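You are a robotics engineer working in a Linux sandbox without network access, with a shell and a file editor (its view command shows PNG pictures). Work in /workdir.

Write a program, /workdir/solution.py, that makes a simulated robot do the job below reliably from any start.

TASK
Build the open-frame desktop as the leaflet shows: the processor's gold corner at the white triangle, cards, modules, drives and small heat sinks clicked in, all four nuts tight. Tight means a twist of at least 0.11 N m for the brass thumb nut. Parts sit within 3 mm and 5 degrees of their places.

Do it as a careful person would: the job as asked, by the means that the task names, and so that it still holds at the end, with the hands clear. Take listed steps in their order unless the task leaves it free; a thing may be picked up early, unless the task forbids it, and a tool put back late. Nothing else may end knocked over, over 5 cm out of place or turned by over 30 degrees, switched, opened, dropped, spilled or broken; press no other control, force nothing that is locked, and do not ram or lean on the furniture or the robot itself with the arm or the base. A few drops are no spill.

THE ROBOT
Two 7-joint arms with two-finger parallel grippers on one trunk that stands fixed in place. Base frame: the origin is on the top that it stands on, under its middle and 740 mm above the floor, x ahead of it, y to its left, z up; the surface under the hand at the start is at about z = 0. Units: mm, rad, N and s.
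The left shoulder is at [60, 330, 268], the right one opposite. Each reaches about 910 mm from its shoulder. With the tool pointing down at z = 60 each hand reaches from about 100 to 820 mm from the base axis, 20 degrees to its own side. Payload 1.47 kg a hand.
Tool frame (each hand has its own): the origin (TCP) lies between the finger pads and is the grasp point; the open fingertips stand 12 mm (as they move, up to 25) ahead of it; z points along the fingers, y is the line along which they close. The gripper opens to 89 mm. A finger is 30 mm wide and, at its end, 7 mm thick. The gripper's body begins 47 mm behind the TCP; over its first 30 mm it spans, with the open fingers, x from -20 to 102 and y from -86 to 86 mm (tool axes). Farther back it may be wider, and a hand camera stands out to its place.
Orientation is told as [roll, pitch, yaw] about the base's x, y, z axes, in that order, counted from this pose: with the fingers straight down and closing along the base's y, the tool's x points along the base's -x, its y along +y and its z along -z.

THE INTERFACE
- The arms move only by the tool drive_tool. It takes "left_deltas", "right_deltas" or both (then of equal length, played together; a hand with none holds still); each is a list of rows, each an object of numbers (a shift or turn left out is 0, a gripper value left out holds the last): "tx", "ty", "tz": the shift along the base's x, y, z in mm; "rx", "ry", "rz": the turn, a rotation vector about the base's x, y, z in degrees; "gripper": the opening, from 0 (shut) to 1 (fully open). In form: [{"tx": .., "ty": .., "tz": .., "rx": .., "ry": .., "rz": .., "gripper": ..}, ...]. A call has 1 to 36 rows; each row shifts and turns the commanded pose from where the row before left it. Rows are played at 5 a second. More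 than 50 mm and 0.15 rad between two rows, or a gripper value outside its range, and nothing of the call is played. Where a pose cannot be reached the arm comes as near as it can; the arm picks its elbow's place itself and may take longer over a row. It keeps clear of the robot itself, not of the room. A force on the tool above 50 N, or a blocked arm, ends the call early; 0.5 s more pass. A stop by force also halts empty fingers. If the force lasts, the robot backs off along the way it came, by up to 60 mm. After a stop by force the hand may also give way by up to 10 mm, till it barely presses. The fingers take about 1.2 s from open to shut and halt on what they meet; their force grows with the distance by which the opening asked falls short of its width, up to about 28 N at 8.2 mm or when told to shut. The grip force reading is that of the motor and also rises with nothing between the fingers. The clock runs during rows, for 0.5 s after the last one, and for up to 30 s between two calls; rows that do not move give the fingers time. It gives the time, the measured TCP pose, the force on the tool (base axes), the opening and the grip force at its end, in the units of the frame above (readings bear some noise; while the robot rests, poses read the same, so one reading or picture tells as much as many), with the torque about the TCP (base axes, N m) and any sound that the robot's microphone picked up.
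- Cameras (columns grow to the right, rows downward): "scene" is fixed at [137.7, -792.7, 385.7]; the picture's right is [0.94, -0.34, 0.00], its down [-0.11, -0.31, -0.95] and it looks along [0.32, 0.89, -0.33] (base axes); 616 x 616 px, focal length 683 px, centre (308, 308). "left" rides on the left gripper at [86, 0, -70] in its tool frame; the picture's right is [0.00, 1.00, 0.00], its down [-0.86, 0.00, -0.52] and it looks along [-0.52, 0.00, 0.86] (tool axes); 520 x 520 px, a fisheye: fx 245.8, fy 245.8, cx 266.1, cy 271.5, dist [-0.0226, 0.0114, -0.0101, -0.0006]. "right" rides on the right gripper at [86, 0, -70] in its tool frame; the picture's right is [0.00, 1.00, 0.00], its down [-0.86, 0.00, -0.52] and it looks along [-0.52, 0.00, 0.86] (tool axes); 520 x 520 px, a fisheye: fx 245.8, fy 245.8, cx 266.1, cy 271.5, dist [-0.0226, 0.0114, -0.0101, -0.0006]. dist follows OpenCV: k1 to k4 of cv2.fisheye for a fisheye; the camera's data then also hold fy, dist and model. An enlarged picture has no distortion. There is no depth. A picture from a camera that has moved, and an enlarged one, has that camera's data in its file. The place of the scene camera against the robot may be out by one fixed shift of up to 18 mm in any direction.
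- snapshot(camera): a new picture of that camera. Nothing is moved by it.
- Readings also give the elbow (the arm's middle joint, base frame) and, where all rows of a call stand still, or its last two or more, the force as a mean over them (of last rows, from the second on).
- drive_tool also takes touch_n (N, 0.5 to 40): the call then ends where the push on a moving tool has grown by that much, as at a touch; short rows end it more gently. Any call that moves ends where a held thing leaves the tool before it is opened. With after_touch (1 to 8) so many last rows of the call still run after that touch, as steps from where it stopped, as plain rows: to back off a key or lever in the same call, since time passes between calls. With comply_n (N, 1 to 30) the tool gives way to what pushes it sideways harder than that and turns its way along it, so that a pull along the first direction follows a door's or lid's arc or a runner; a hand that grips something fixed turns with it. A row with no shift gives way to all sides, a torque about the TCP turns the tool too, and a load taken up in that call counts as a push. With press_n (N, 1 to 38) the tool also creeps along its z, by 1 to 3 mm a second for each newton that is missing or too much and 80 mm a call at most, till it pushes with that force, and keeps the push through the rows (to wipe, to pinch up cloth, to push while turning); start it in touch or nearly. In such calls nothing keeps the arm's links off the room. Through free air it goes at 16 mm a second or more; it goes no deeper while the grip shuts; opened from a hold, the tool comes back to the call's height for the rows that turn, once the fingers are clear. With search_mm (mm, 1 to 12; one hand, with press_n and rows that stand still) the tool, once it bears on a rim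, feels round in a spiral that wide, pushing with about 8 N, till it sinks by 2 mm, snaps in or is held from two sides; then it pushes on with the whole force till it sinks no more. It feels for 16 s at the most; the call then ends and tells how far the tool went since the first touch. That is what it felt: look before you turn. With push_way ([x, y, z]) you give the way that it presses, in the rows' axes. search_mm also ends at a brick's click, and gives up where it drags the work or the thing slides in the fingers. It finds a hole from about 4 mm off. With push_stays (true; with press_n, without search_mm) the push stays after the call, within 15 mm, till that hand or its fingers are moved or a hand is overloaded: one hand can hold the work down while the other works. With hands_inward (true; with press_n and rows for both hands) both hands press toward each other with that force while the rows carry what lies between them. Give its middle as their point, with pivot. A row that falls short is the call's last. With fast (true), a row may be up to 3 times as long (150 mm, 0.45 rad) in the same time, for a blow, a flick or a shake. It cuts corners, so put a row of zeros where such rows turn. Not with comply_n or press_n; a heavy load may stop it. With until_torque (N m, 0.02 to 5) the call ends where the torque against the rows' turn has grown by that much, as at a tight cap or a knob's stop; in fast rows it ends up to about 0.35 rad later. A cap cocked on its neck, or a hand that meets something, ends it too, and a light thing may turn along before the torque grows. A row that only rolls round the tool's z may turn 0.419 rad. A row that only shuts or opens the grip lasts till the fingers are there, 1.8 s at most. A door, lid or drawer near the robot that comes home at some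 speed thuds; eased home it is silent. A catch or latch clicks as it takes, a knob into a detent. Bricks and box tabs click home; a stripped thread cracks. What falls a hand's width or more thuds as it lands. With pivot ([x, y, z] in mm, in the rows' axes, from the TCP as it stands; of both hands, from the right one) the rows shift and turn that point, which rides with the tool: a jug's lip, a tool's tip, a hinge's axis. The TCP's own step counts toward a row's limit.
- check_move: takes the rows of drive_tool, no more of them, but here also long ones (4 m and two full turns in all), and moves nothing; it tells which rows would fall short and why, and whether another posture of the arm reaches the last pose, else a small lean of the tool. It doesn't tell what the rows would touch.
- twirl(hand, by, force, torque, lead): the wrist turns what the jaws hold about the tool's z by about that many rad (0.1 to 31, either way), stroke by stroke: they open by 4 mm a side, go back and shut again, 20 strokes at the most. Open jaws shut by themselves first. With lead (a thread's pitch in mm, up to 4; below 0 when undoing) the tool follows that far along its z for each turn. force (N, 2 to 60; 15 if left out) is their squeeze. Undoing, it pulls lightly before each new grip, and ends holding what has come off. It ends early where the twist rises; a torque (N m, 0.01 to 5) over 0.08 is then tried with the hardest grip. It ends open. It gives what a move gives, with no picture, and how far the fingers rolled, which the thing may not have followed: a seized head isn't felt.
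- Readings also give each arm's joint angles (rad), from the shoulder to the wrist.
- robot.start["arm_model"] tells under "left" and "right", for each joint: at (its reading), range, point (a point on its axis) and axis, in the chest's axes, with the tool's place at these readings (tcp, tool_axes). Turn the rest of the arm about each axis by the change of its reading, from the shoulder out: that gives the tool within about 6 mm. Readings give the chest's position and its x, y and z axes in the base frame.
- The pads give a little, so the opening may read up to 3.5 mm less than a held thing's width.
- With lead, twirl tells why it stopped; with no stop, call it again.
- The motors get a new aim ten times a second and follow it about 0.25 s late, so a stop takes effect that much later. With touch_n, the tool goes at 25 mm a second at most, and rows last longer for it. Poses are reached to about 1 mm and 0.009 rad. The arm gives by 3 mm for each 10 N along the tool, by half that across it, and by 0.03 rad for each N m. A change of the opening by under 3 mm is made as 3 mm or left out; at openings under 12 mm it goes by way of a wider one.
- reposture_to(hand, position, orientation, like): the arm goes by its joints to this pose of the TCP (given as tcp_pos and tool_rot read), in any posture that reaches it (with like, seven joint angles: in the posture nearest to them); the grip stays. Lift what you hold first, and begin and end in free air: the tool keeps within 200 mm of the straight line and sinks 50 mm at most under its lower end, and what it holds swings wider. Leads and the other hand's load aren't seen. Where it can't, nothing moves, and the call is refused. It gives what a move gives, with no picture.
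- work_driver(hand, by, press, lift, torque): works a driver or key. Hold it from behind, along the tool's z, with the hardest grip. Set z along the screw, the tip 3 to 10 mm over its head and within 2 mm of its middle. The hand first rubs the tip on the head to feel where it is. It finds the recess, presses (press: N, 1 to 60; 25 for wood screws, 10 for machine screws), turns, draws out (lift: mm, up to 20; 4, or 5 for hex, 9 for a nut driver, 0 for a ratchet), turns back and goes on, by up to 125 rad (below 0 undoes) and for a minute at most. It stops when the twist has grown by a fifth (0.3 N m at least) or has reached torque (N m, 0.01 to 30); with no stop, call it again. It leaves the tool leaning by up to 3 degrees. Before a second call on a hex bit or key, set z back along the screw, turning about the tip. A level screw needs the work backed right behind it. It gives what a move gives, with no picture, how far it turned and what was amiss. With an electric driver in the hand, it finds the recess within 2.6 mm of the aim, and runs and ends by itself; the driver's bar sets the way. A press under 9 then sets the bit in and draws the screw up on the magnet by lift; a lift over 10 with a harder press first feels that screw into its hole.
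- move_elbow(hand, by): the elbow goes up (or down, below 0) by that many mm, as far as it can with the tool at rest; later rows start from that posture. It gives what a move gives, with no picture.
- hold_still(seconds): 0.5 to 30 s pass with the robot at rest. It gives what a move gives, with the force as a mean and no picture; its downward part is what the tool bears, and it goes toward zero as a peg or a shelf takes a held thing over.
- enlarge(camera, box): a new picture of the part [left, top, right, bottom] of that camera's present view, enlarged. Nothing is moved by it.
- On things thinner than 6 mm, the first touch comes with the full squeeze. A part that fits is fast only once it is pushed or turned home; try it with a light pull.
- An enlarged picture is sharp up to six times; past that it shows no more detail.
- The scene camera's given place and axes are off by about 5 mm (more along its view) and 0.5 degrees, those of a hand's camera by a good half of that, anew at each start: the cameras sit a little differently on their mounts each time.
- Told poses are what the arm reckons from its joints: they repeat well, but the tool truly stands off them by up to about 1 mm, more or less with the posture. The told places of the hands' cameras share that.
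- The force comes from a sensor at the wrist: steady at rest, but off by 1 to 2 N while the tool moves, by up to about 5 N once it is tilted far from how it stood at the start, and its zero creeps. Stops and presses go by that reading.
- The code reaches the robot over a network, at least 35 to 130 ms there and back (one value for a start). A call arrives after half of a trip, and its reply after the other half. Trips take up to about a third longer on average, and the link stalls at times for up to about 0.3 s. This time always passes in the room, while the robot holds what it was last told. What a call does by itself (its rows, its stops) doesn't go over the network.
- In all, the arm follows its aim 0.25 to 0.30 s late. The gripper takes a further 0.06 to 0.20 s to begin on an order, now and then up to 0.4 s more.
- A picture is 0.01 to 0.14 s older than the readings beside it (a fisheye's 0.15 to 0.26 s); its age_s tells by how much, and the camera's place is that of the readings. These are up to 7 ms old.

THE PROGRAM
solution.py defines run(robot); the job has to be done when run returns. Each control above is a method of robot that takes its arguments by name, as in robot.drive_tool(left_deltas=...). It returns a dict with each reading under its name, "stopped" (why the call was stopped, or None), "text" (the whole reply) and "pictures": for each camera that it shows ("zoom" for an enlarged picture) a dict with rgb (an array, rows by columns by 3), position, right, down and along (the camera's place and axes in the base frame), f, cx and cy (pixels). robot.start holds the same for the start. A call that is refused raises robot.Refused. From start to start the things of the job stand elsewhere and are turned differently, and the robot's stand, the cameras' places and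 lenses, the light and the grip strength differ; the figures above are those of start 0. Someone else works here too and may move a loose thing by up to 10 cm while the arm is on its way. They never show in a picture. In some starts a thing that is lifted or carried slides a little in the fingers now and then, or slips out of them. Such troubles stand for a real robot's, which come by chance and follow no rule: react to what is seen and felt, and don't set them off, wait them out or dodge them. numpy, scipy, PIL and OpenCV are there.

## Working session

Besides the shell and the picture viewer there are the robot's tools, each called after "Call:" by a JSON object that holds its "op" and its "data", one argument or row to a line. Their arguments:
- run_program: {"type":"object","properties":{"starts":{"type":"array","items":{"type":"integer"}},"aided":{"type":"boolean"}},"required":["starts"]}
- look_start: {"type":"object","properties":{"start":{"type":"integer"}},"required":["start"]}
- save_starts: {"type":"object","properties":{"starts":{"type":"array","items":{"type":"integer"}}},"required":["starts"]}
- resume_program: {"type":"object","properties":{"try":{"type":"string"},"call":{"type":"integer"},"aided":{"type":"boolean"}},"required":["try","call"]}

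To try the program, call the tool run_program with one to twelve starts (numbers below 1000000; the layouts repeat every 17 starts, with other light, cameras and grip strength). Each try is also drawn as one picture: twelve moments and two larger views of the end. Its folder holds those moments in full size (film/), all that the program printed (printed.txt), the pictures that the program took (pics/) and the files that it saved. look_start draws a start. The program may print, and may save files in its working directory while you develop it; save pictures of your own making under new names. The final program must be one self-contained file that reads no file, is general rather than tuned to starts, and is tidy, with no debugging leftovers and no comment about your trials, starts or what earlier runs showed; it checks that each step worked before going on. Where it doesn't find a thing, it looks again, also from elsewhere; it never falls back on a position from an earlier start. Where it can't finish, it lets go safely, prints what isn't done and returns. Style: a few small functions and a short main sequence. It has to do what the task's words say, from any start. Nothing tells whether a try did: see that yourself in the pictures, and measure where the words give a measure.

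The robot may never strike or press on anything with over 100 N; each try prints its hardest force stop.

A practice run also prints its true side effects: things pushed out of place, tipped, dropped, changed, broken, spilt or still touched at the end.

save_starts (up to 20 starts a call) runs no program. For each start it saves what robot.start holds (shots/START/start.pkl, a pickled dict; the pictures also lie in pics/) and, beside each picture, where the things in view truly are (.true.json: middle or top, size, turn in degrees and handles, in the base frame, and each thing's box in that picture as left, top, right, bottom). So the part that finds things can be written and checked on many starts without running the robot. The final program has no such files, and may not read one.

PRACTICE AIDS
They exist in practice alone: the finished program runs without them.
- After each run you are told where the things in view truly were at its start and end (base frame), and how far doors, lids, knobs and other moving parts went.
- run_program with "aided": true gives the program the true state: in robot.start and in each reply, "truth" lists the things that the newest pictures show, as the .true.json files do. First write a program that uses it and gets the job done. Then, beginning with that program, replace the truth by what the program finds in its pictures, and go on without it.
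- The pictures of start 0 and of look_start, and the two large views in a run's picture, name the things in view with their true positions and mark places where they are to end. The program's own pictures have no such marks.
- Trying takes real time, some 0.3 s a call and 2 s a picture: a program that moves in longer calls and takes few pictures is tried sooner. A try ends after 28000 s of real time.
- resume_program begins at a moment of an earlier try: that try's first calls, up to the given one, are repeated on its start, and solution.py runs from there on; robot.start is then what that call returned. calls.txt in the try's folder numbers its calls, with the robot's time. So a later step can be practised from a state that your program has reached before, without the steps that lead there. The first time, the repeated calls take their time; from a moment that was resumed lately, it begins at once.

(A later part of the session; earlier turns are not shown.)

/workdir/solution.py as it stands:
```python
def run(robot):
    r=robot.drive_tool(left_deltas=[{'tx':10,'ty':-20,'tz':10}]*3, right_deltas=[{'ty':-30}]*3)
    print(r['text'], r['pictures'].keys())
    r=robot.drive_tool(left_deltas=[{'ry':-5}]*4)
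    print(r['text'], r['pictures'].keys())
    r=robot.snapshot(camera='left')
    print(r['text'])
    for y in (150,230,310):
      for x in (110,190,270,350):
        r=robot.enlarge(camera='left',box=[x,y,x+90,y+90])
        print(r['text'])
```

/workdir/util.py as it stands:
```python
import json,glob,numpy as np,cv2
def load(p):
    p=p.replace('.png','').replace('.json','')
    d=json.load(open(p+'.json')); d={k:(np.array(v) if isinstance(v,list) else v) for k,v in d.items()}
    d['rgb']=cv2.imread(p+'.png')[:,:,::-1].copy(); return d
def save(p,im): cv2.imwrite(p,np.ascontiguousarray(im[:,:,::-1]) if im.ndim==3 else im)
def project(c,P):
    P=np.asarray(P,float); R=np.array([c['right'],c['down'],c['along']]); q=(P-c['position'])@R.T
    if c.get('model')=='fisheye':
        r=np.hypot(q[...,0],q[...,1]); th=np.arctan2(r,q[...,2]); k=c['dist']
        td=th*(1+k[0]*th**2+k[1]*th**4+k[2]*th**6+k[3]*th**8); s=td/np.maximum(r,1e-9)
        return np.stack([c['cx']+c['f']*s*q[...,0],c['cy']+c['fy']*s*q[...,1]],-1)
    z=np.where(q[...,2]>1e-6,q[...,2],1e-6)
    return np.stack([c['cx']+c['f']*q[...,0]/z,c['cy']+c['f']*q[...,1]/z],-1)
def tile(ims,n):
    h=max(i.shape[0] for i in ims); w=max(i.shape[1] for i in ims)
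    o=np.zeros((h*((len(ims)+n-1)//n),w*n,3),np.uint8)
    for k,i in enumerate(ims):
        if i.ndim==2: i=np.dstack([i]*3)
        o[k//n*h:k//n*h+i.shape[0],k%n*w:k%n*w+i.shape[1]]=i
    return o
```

View /workdir/v/a.png

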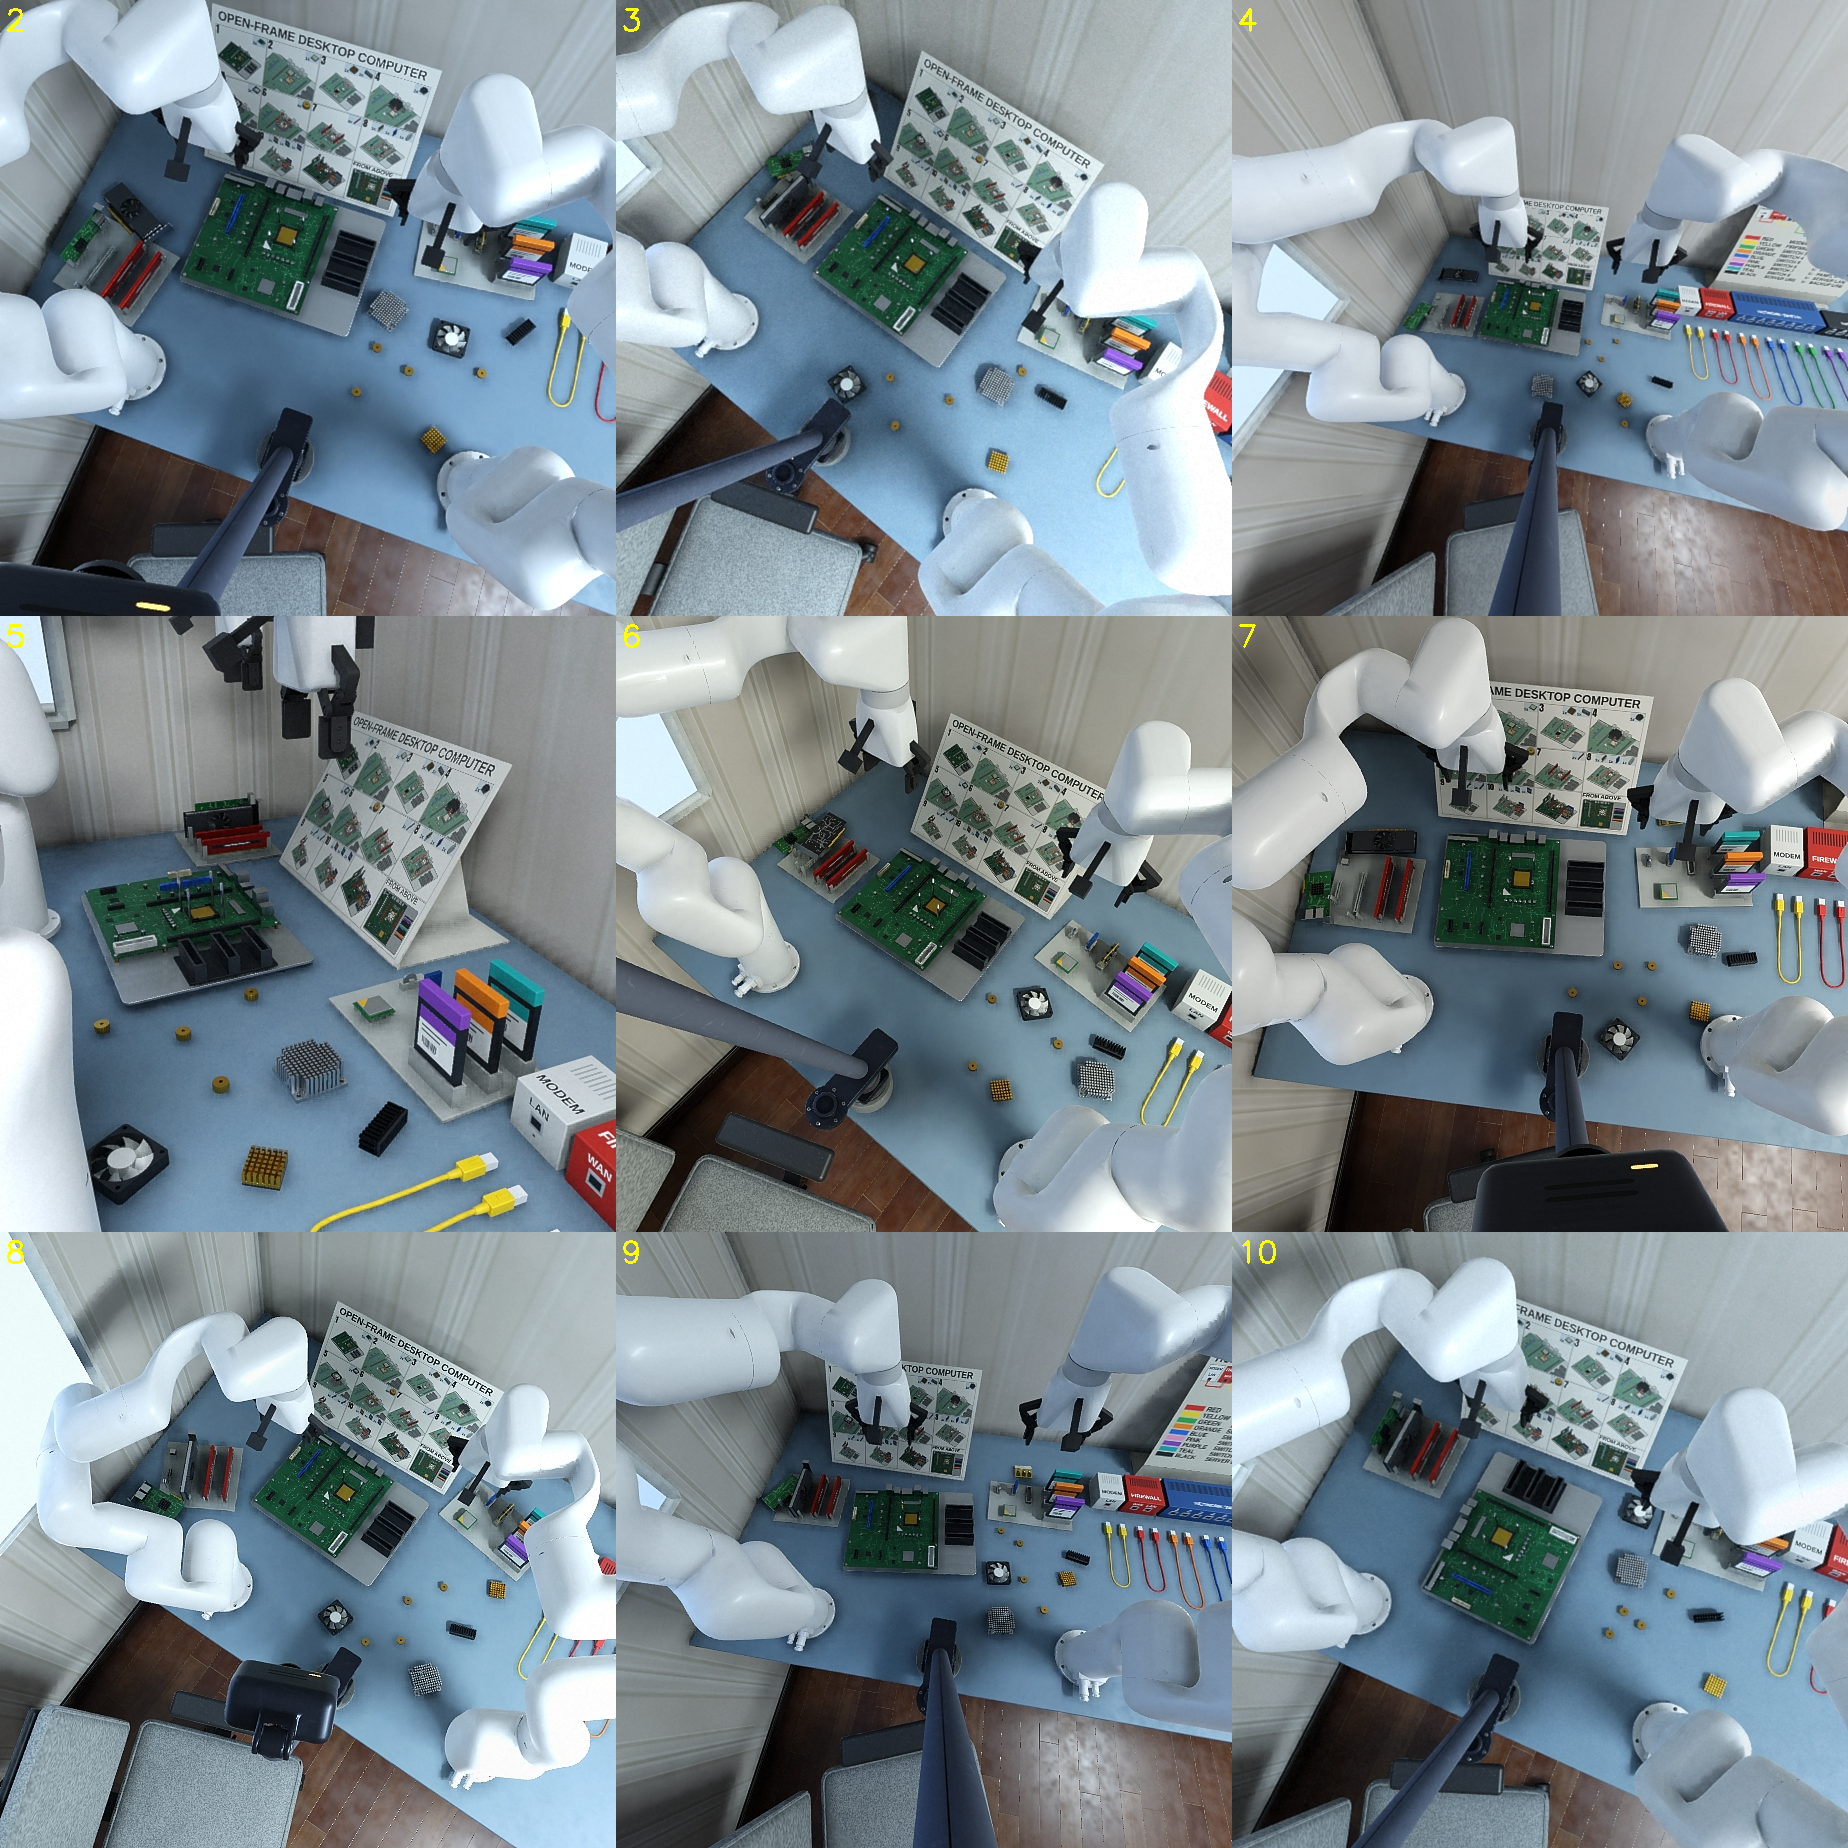

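View /workdir/v/b.png

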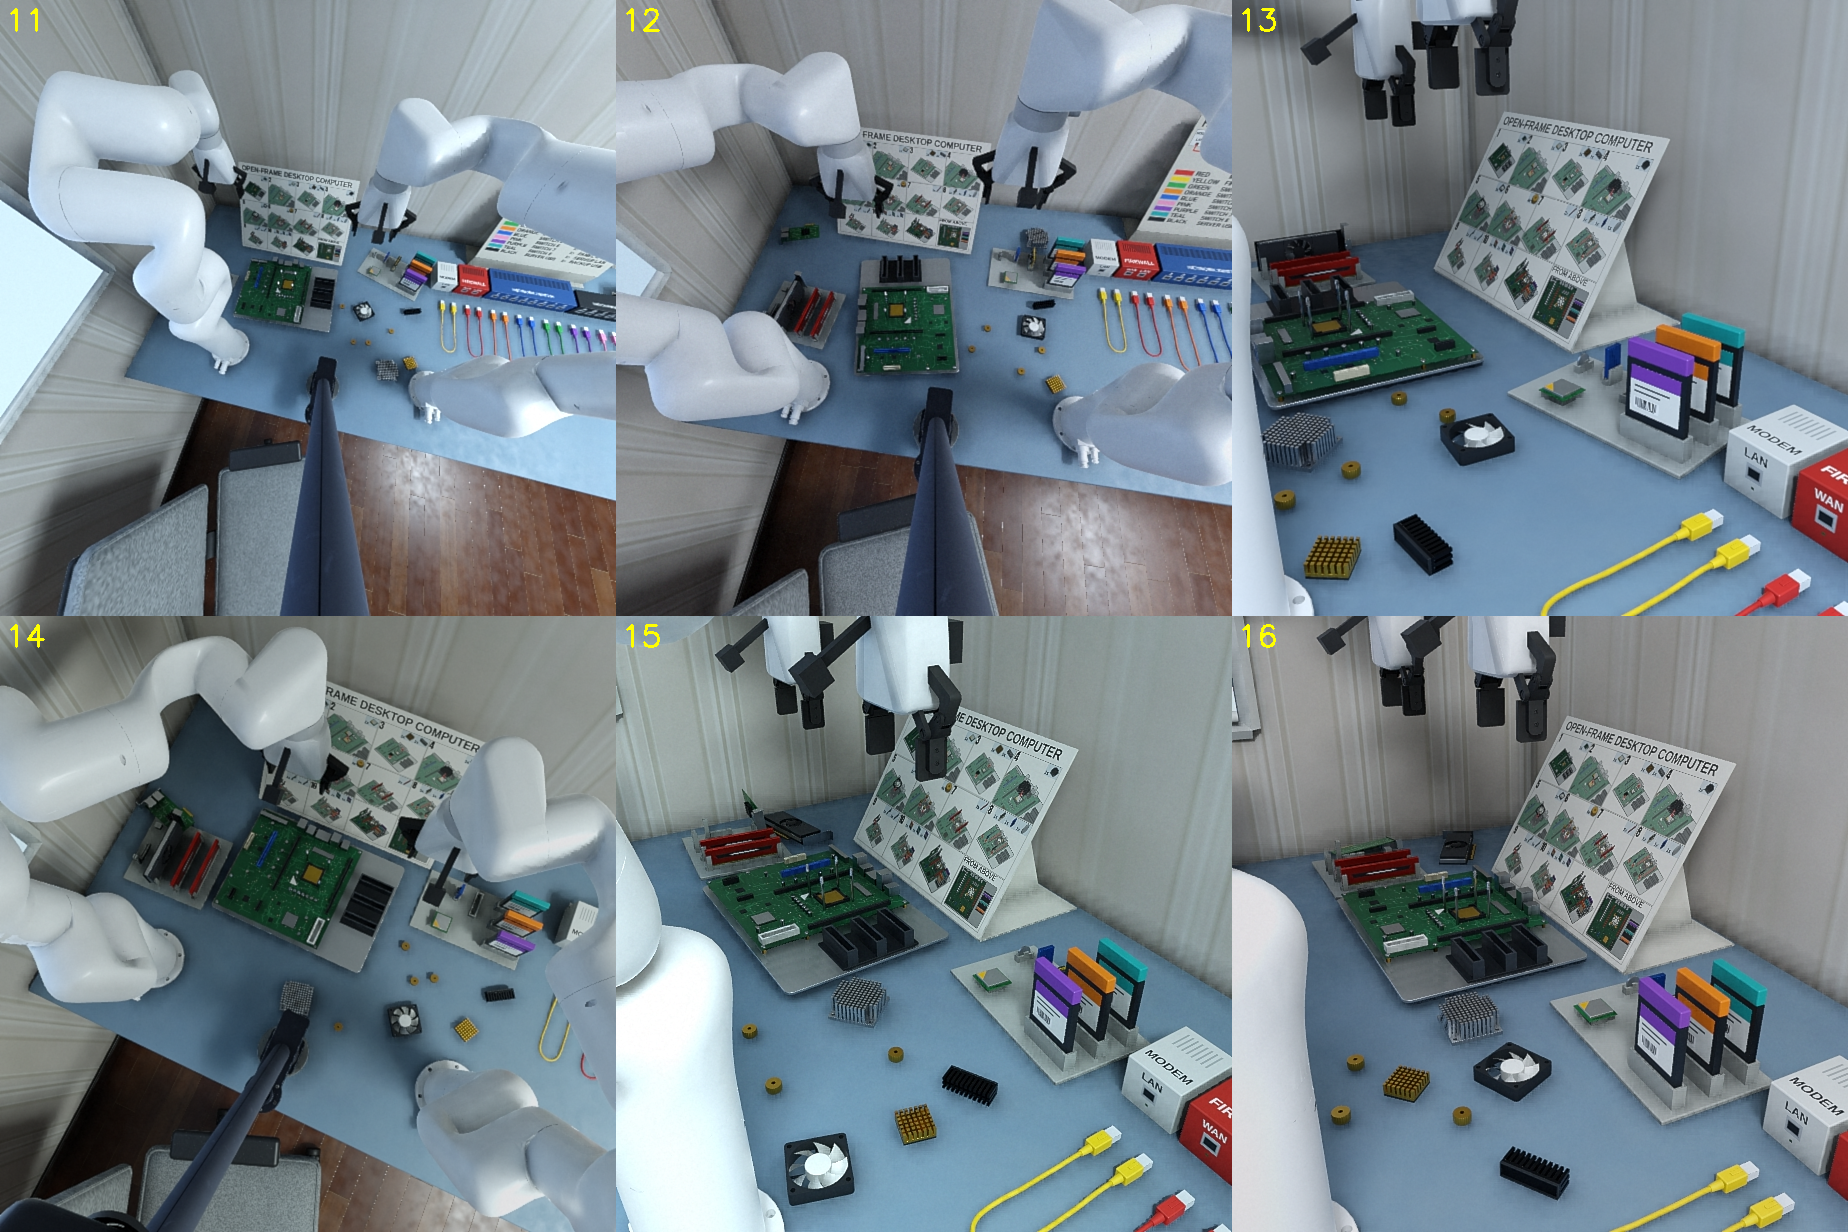

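```bash
cd /workdir; cat > lib0.py <<'E'
import numpy as np, time, os, pickle
from scipy.spatial.transform import Rotation as Rot
R0=np.diag([-1.,1,-1])
def rot(v): return Rot.from_rotvec(v).as_matrix()
def rv(R): return Rot.from_matrix(R).as_rotvec()
def down(yaw=0,pitch=0,roll=0): return Rot.from_euler('xyz',[roll,pitch,yaw],degrees=True).as_matrix()@R0
class Bot:
    def __init__(s,robot): s.r=robot; s.st=dict(robot.start)
    def call(s,name,**k):
        t=time.time(); r=getattr(s.r,name)(**k); s.st.update(r); s.dt=time.time()-t
        if r.get('stopped'): print('  STOP',name,r['stopped'])
        return r
    def pose(s,h): return np.array(s.st[h+'_tcp_pos']), Rot.from_euler('xyz',s.st[h+'_tool_rot']).as_matrix()@R0
    def rows(s,h,p,R,step=40,g=None):
        p0,Ra=s.pose(h); d=np.array(p)-p0; w=rv(R@Ra.T) if R is not None else np.zeros(3)
        n=int(max(1,np.ceil(np.linalg.norm(d)/step),np.ceil(np.linalg.norm(w)/0.13)))
        row=dict(zip(['tx','ty','tz','rx','ry','rz'],map(float,np.r_[d/n,np.degrees(w)/n])))
        if g is not None: row['gripper']=g
        return [row]*n
    def go(s,h,p,R=None,step=40,g=None,**k):
        rows=s.rows(h,p,R,step,g)
        for i in range(0,len(rows),36): r=s.call('drive_tool',**{h+'_deltas':rows[i:i+36]},**k)
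        return r
    def cam_at(s,h,c,R): return s.go(h,np.array(c)-R@[86,0,-70],R)
    def zoom(s,h,box): return s.call('enlarge',camera=h,box=[float(b) for b in box])['pictures']['zoom']
    def snap(s,h): return s.call('snapshot',camera=h)['pictures'][h]
    def campose(s,h):
        p,R=s.pose(h); a=np.radians(31.1)
        return p+R@[86,0,-70], np.array([R@[0,1,0],R@[-np.cos(a),0,-np.sin(a)],R@[-np.sin(a),0,np.cos(a)]])
    def zoom_at(s,h,P,half):
        c,Rc=s.campose(h); q=Rc@(np.array(P)-c); r=np.hypot(q[0],q[1]); th=np.arctan2(r,q[2])
        u=266+245.8*th*q[:2]/max(r,1e-6); w=245.8*half/np.linalg.norm(q)
        return s.zoom(h,[max(u[0]-w,0),max(u[1]-w,0),min(u[0]+w,520),min(u[1]+w,520)])
E
cat > exp.py <<'E'
def run(robot):
    print(os.getcwd(),os.cpu_count())
    b=Bot(robot)
    b.go('right',[400,-300,300])
    R=down(0,31)
    t0=time.time()
    for cx,cy in [(310,235),(310,155),(310,75),(380,235),(380,155),(380,75),(380,-5),(440,235),(440,155),(440,75),(440,-5)]:
        r=b.cam_at('left',[cx,cy,220],R); print('move',b.dt,r['time'],r['left_tcp_pos'],np.array([cx,cy,220])-R@[86,0,-70],r['left_joint angles'])
        z=b.zoom_at('left',[cx+5,cy,15],52); print('zoom',b.dt,z['f'],z['position'])
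    for yaw in (0,60,120):
      for pitch in (31,0):
        R=down(yaw,pitch); al=R@[-0.517,0,0.856]
        r=b.cam_at('left',np.array([381,130,15])-al*270,R); print(r['left_tcp_pos'],r['left_joint angles'])
        b.zoom_at('left',[381,130,15],140)
        b.zoom_at('left',[400,110,15],60)
    print(time.time()-t0)
E
cat lib0.py exp.py > solution.py
```

```text
(no output)
```

Call:
{"op": "run_program", "data": {
  "starts": [0],
  "aided": true
}}

```text
start 0: the program ran to its end; ended at 34 s after 41 calls; force stops 0; side effects: none; picture: runs/005_start0/film.png
truly, at the start (base frame, mm): computer frame middle [381.0, 117.0, 40.0], turned -89.0 degrees; processor middle [445.0, -188.0, 20.0], turned -96.0 degrees; processor cooler middle [129.0, 39.0, 13.0], turned -136.0 degrees; cooler fan middle [125.0, -197.0, 8.0], turned -49.0 degrees; network card middle [368.0, 556.0, 11.0], turned 95.0 degrees; graphics card middle [343.0, 457.0, 44.0], turned -90.0 degrees; memory stick middle [345.0, 409.0, 26.0], turned -90.0 degrees; memory stick middle [345.0, 365.0, 26.0], turned -90.0 degrees; teal disk drive middle [516.0, -328.0, 61.0], turned -96.0 degrees; orange disk drive middle [472.0, -323.0, 61.0], turned -96.0 degrees; purple disk drive middle [427.0, -319.0, 61.0], turned -96.0 degrees; power module middle [561.0, -247.0, 11.0], turned -26.0 degrees; flash module middle [519.0, -205.0, 30.0], turned -96.0 degrees; coin cell middle [522.0, -161.0, 18.0], turned -96.0 degrees; chipset heat sink middle [302.0, -256.0, 7.0], turned -180.0 degrees; regulator heat sink middle [346.0, -322.0, 8.0], turned -111.0 degrees
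truly, at the end (base frame, mm): computer frame middle [381.0, 117.0, 40.0], turned -89.0 degrees; processor middle [445.0, -188.0, 20.0], turned -96.0 degrees; processor cooler middle [129.0, 39.0, 13.0], turned -136.0 degrees; cooler fan middle [125.0, -197.0, 8.0], turned -49.0 degrees; network card middle [368.0, 556.0, 11.0], turned 95.0 degrees; graphics card middle [343.0, 457.0, 44.0], turned -90.0 degrees; memory stick middle [345.0, 409.0, 26.0], turned -90.0 degrees; memory stick middle [345.0, 365.0, 26.0], turned -90.0 degrees; teal disk drive middle [516.0, -328.0, 61.0], turned -96.0 degrees; orange disk drive middle [472.0, -323.0, 61.0], turned -96.0 degrees; purple disk drive middle [427.0, -319.0, 61.0], turned -96.0 degrees; power module middle [561.0, -247.0, 11.0], turned -26.0 degrees; flash module middle [519.0, -205.0, 30.0], turned -96.0 degrees; coin cell middle [522.0, -161.0, 18.0], turned -96.0 degrees; chipset heat sink middle [302.0, -256.0, 7.0], turned -180.0 degrees; regulator heat sink middle [346.0, -322.0, 8.0], turned -111.0 degrees
 115.70501451] [0.806, 0.058, -0.581, 2.325, 0.147, 1.306, -3.002]
zoom 0.5774288177490234 975.9 [309.3 236.3 219.9]
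move 0.6858649253845215 5.0 [347.2, 153.5, 115.9] [347.66372262 155.         115.70501451] [0.874, 0.136, -0.469, 2.232, 0.264, 1.309, -2.887]
zoom 0.5563299655914307 977.9 [309.  153.7 220.2]
move 0.9612858295440674 7.0 [348.3, 76.6, 116.0] [347.66372262  75.         115.70501451] [0.913, 0.244, -0.375, 2.094, 0.368, 1.321, -2.798]
zoom 0.48828744888305664 978.9 [310.4  77.4 220.2]
move 0.9796321392059326 9.0 [417.5, 234.4, 115.9] [417.66372262 235.         115.70501451] [0.536, 0.264, -0.36, 2.059, 0.182, 1.375, -3.063]
zoom 0.4927027225494385 977.9 [379.5 235.4 219.9]
move 0.5922484397888184 10.2 [418.5, 154.8, 115.3] [417.66372262 155.         115.70501451] [0.602, 0.325, -0.271, 1.967, 0.25, 1.389, -2.93]
zoom 0.592756986618042 973.9 [379.6 154.7 219.2]
move 0.5801243782043457 11.3 [417.1, 75.4, 115.3] [417.66372262  75.         115.70501451] [0.654, 0.415, -0.185, 1.831, 0.307, 1.408, -2.805]
zoom 0.4504992961883545 973.9 [378.7  75.3 219.2]
move 0.7701358795166016 12.8 [417.6, -4.6, 115.7] [417.66372262  -5.         115.70501451] [0.726, 0.548, -0.147, 1.628, 0.372, 1.456, -2.695]
zoom 0.4641544818878174 978.9 [380.4  -4.1 220.2]
move 1.68082857131958 15.8 [477.6, 233.5, 115.2] [477.66372262 235.         115.70501451] [0.358, 0.436, -0.208, 1.796, 0.164, 1.461, -3.06]
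zoom 0.6026053428649902 973.9 [439.6 233.7 219.2]
move 0.6222593784332275 17.0 [477.4, 154.1, 116.2] [477.66372262 155.         115.70501451] [0.426, 0.483, -0.131, 1.714, 0.209, 1.468, -2.927]
zoom 0.4856991767883301 978.9 [438.8 154.4 220.4]
move 0.5990462303161621 18.2 [478.3, 75.9, 116.1] [477.66372262  75.         115.70501451] [0.487, 0.586, -0.061, 1.553, 0.246, 1.51, -2.791]
zoom 0.4670093059539795 978.9 [439.8  75.3 219.8]
move 1.063509225845337 20.4 [477.9, -3.8, 115.9] [477.66372262  -5.         115.70501451] [0.571, 0.723, -0.033, 1.333, 0.297, 1.567, -2.679]
zoom 0.49176812171936035 979.9 [440.4  -2.7 220.3]
[418.1, 128.9, 181.1] [0.466, 0.257, -0.079, 1.852, 0.213, 1.545, -2.819]
[327.3, 130.0, 175.2] [0.618, -0.4, 0.024, 2.592, 0.01, 0.949, -2.506]
[399.0, 162.3, 181.8] [0.438, -0.124, -0.25, 2.353, 0.525, 1.154, -2.178]
[354.3, 83.6, 175.3] [0.546, -0.223, 0.143, 2.435, 0.045, 0.929, -1.435]
[361.9, 162.3, 180.8] [0.456, -0.649, -0.061, 2.906, 0.59, 0.518, -1.112]
[409.2, 84.4, 176.0] [0.279, -0.082, 0.326, 2.286, 0.035, 0.935, -0.464]
27.686751127243042
```

```bash
cd /workdir; head -5 runs/005_start0/printed.txt; python3 -c "
from util import *
fs=sorted(glob.glob('runs/005_start0/pics/*zoom.png'))
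cs=[load(f) for f in fs]
print(fs)
save('v/a.png',tile([cs[i]['rgb'][::-1,::-1] for i in (7,8,9,3,4,5,0,1,2)],3))
save('v/b.png',tile([cs[i]['rgb'][::-1,::-1] for i in (10,6,11,13,14,17,18,21,22)],3))
"
```

```text
/workdir/runs/005_start0 2
move 0.9215118885040283 3.7 [347.7, 236.2, 115.5] [347.66372262 235.         115.70501451] [0.806, 0.058, -0.581, 2.325, 0.147, 1.306, -3.002]
zoom 0.5774288177490234 975.9 [309.3 236.3 219.9]
move 0.6858649253845215 5.0 [347.2, 153.5, 115.9] [347.66372262 155.         115.70501451] [0.874, 0.136, -0.469, 2.232, 0.264, 1.309, -2.887]
zoom 0.5563299655914307 977.9 [309.  153.7 220.2]
['runs/005_start0/pics/003_zoom.png', 'runs/005_start0/pics/006_zoom.png', 'runs/005_start0/pics/008_zoom.png', 'runs/005_start0/pics/010_zoom.png', 'runs/005_start0/pics/013_zoom.png', 'runs/005_start0/pics/015_zoom.png', 'runs/005_start0/pics/017_zoom.png', 'runs/005_start0/pics/020_zoom.png', 'runs/005_start0/pics/022_zoom.png', 'runs/005_start0/pics/024_zoom.png', 'runs/005_start0/pics/026_zoom.png', 'runs/005_start0/pics/029_zoom.png', 'runs/005_start0/pics/030_zoom.png', 'runs/005_start0/pics/032_zoom.png', 'runs/005_start0/pics/033_zoom.png', 'runs/005_start0/pics/035_zoom.png', 'runs/005_start0/pics/036_zoom.png', 'runs/005_start0/pics/039_zoom.png', 'runs/005_start0/pics/040_zoom.png', 'runs/005_start0/pics/042_zoom.png', 'runs/005_start0/pics/043_zoom.png', 'runs/005_start0/pics/045_zoom.png', 'runs/005_start0/pics/046_zoom.png']
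```

View /workdir/v/a.png

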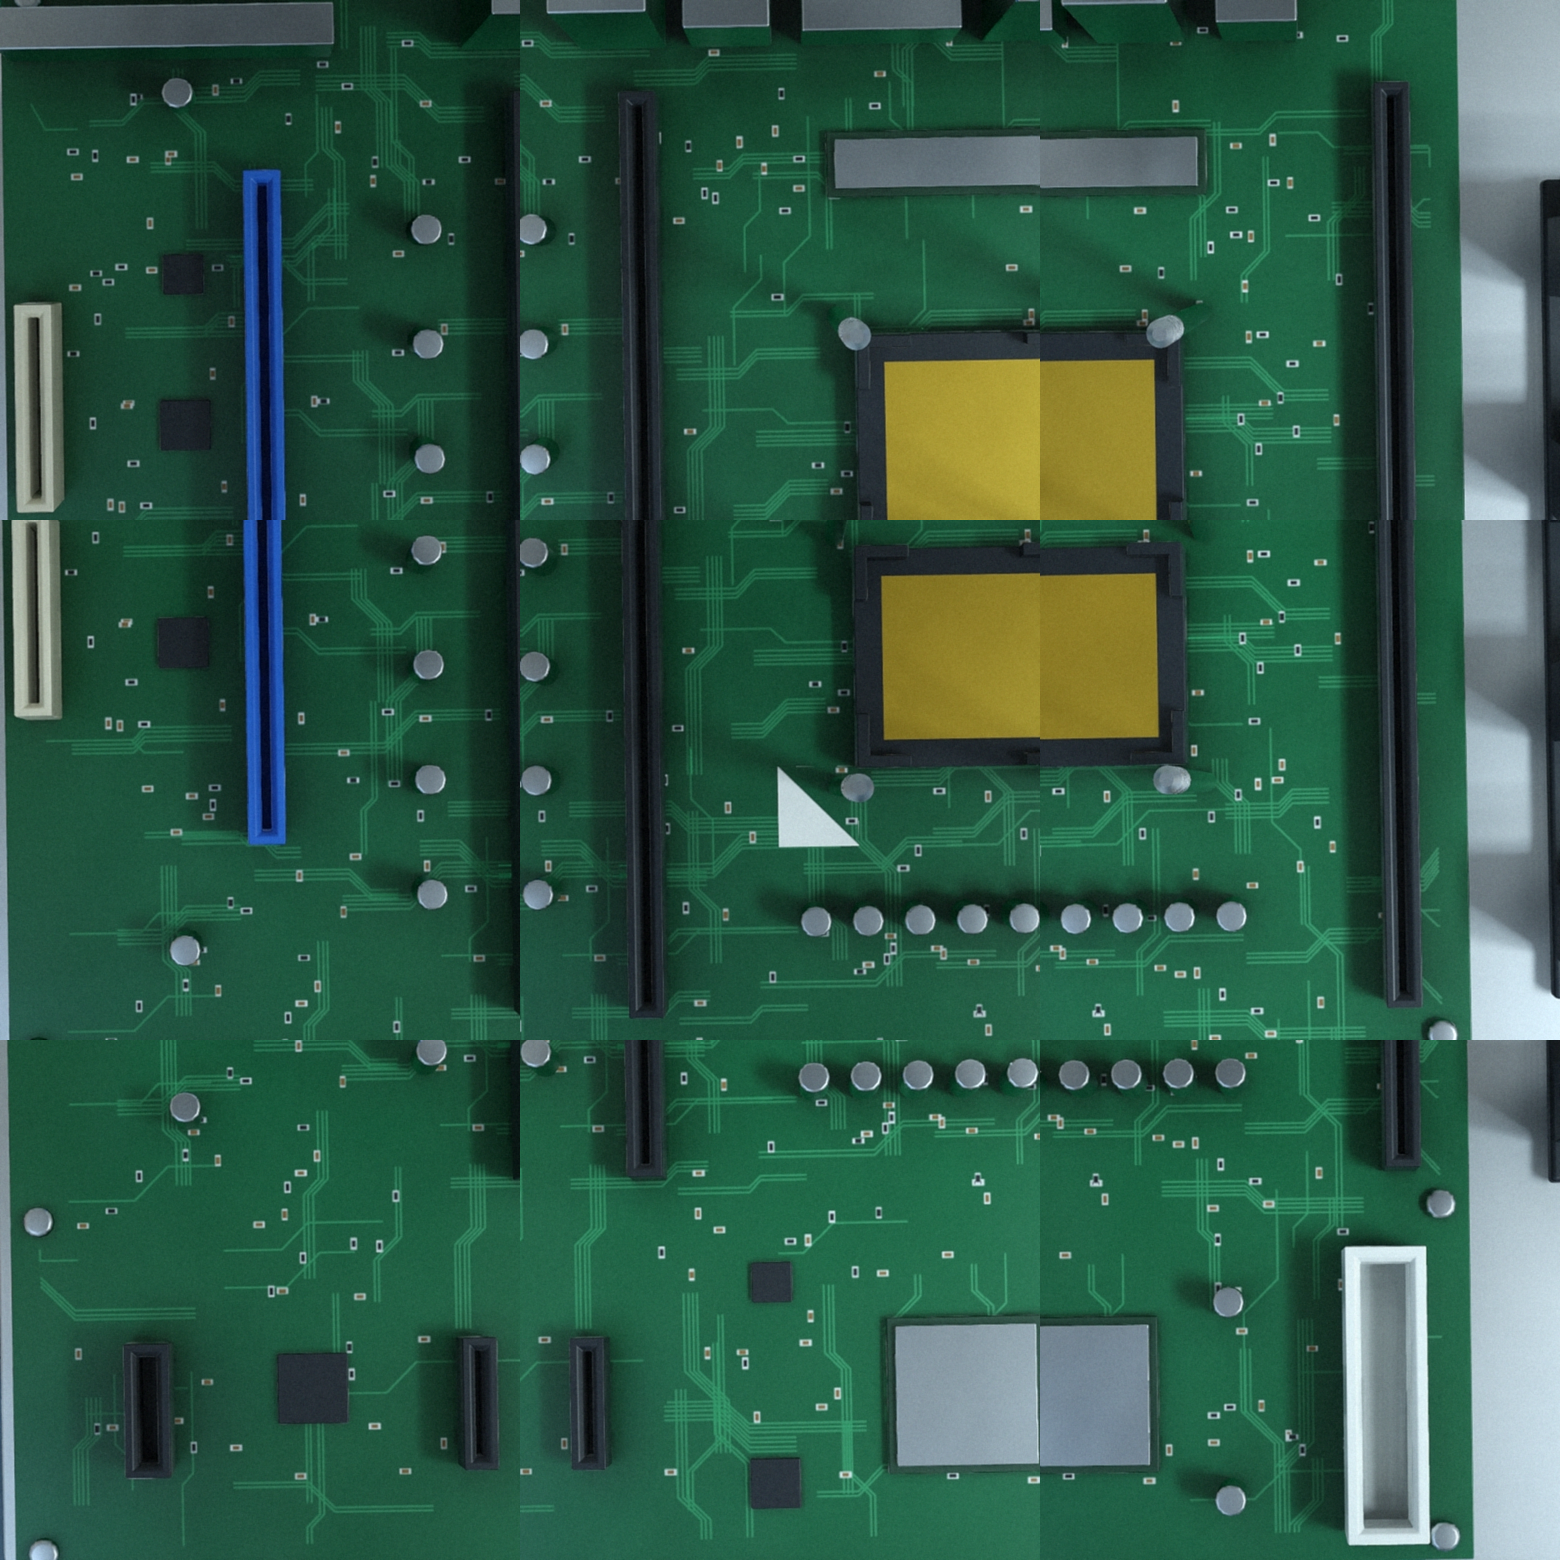

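View /workdir/v/b.png

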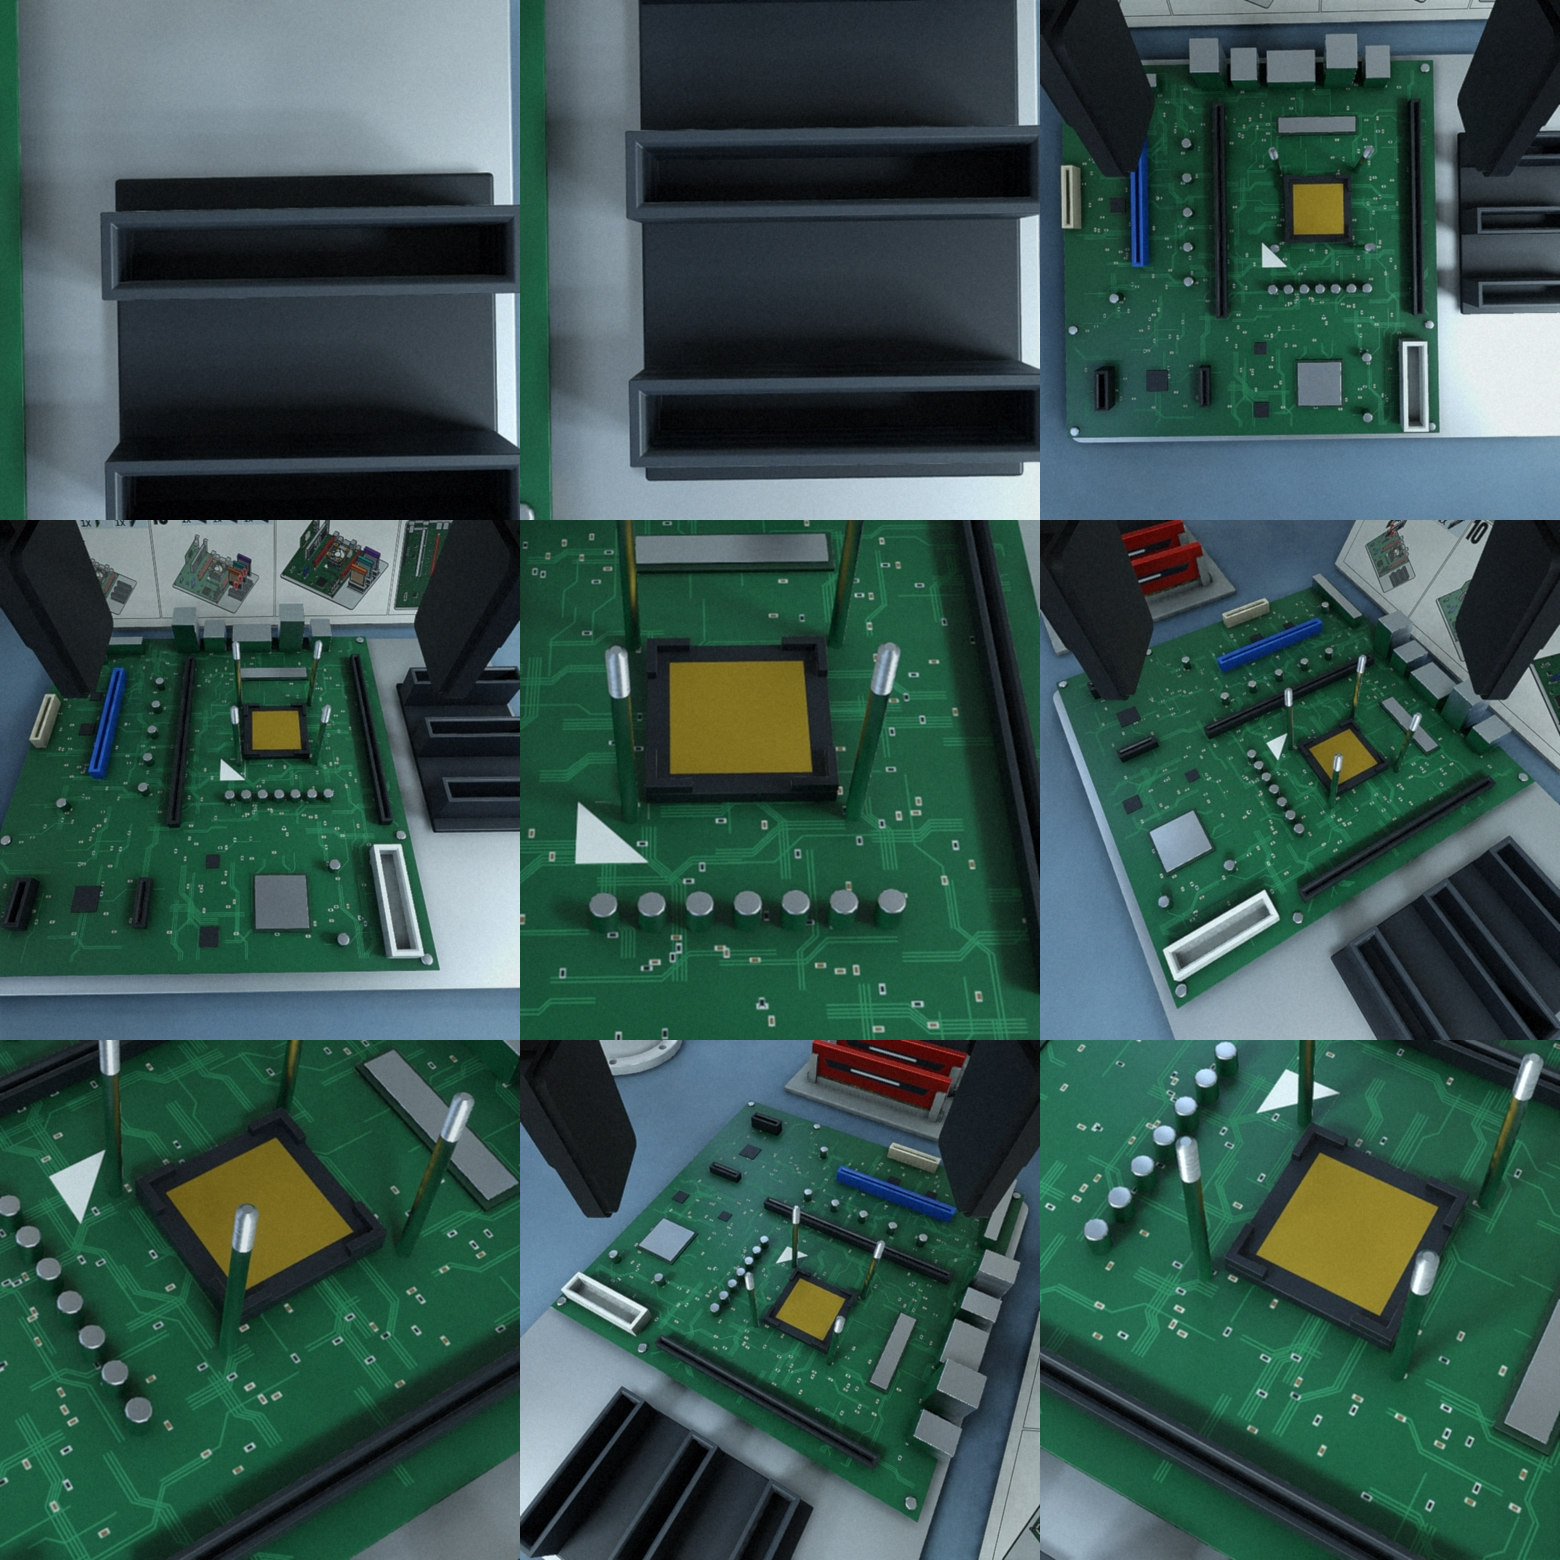

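```bash
cd /workdir; cat > exp.py <<'E'
def run(robot):
    b=Bot(robot)
    T={}
    for t in robot.start['truth']['things'] if isinstance(robot.start['truth'],dict) else robot.start['truth']: T[t['name']]=t
    log={}
    def views(h,c,names,yaws,dist=200):
        for yaw,pitch in yaws:
            R=down(yaw,pitch); al=R@[-0.517,0,0.856]
            r=b.cam_at(h,np.array(c)-al*dist,R)
            for n in names:
                z=b.zoom_at(h,T[n]['centre'],max(T[n]['size'])*.62+8); log.setdefault(n,[]).append(z)
    b.go('right',[400,-200,300]); b.go('left',[400,330,280])
    views('right',[330,-280,10],['chipset heat sink','regulator heat sink'],[(0,31),(0,0),(-90,-10),(-180,-10)],230)
    views('right',[500,-200,20],['processor','power module','flash module','coin cell'],[(-180,0),(-90,31),(-90,0),(-45,0),(0,-10)],270)
    views('right',[470,-320,60],['purple disk drive'],[(0,-15),(-45,-10),(-90,-10),(-90,31)],250)
    views('right',[250,-170,10],['cooler fan'],[(-90,0),(-180,0),(-135,0)],230)
    b.go('right',[400,-300,300])
    views('left',[350,500,20],['network card','graphics card','memory stick'],[(0,31),(0,0),(45,0),(90,-10),(90,31),(150,0)],250)
    views('left',[180,60,10],['processor cooler'],[(180,0),(225,0),(225,25)],230)
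    pickle.dump(log,open('log.pkl','wb'))
E
cat lib0.py exp.py > solution.py
```

```text
(no output)
```

Call:
{"op": "run_program", "data": {
  "starts": [0],
  "aided": true
}}

```text
start 0: the program ran to its end; ended at 69 s after 84 calls; force stops 0; side effects: none; picture: runs/006_start0/film.png
truly, at the start (base frame, mm): computer frame middle [381.0, 117.0, 40.0], turned -89.0 degrees; processor middle [445.0, -188.0, 20.0], turned -96.0 degrees; processor cooler middle [129.0, 39.0, 13.0], turned -136.0 degrees; cooler fan middle [125.0, -197.0, 8.0], turned -49.0 degrees; network card middle [368.0, 556.0, 11.0], turned 95.0 degrees; graphics card middle [343.0, 457.0, 44.0], turned -90.0 degrees; memory stick middle [345.0, 409.0, 26.0], turned -90.0 degrees; memory stick middle [345.0, 365.0, 26.0], turned -90.0 degrees; teal disk drive middle [516.0, -328.0, 61.0], turned -96.0 degrees; orange disk drive middle [472.0, -323.0, 61.0], turned -96.0 degrees; purple disk drive middle [427.0, -319.0, 61.0], turned -96.0 degrees; power module middle [561.0, -247.0, 11.0], turned -26.0 degrees; flash module middle [519.0, -205.0, 30.0], turned -96.0 degrees; coin cell middle [522.0, -161.0, 18.0], turned -96.0 degrees; chipset heat sink middle [302.0, -256.0, 7.0], turned -180.0 degrees; regulator heat sink middle [346.0, -322.0, 8.0], turned -111.0 degrees
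truly, at the end (base frame, mm): computer frame middle [381.0, 117.0, 40.0], turned -89.0 degrees; processor middle [445.0, -188.0, 20.0], turned -96.0 degrees; processor cooler middle [129.0, 39.0, 13.0], turned -136.0 degrees; cooler fan middle [125.0, -197.0, 8.0], turned -49.0 degrees; network card middle [368.0, 556.0, 11.0], turned 95.0 degrees; graphics card middle [343.0, 457.0, 44.0], turned -90.0 degrees; memory stick middle [345.0, 409.0, 26.0], turned -90.0 degrees; memory stick middle [345.0, 365.0, 26.0], turned -90.0 degrees; teal disk drive middle [516.0, -328.0, 61.0], turned -96.0 degrees; orange disk drive middle [472.0, -323.0, 61.0], turned -96.0 degrees; purple disk drive middle [427.0, -319.0, 61.0], turned -96.0 degrees; power module middle [561.0, -247.0, 11.0], turned -26.0 degrees; flash module middle [519.0, -205.0, 30.0], turned -96.0 degrees; coin cell middle [522.0, -161.0, 18.0], turned -96.0 degrees; chipset heat sink middle [302.0, -256.0, 7.0], turned -180.0 degrees; regulator heat sink middle [346.0, -322.0, 8.0], turned -111.0 degrees
  STOP drive_tool stopped in row 6 (left hand): the arm was blocked (forearm on something outside); the commanded pose is now the measured one
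  STOP drive_tool stopped in row 2 (left hand): the arm was blocked (forearm on something outside); the commanded pose is now the measured one
  STOP drive_tool stopped in row 2 (left hand): the arm was blocked (forearm on something outside); the commanded pose is now the measured one
  STOP drive_tool stopped in row 4 (left hand): the arm was blocked (forearm on something outside); the commanded pose is now the measured one
```

```bash
cd /workdir; python3 -c "
from util import *
import pickle
L=pickle.load(open('runs/006_start0/log.pkl','rb'))
print({k:len(v) for k,v in L.items()})
g=lambda n,ii:[L[n][i]['rgb'][::-1,::-1] for i in ii]
save('v/a.png',tile(g('chipset heat sink',[0,2])+g('regulator heat sink',[0,1,2,3])+g('processor',[1,4])+g('cooler fan',[0]),3))
save('v/b.png',tile(g('power module',[0,1,2,3])+g('flash module',[2,3])+g('coin cell',[1,2,4]),3))
save('v/c.png',tile(g('purple disk drive',[0,1,3])+g('network card',[0,3])+g('graphics card',[0,3])+g('memory stick',[3])+g('processor cooler',[1]),3))
"
```

```text
{'chipset heat sink': 4, 'regulator heat sink': 4, 'processor': 5, 'power module': 5, 'flash module': 5, 'coin cell': 5, 'purple disk drive': 4, 'cooler fan': 3, 'network card': 6, 'graphics card': 6, 'memory stick': 6, 'processor cooler': 3}
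```

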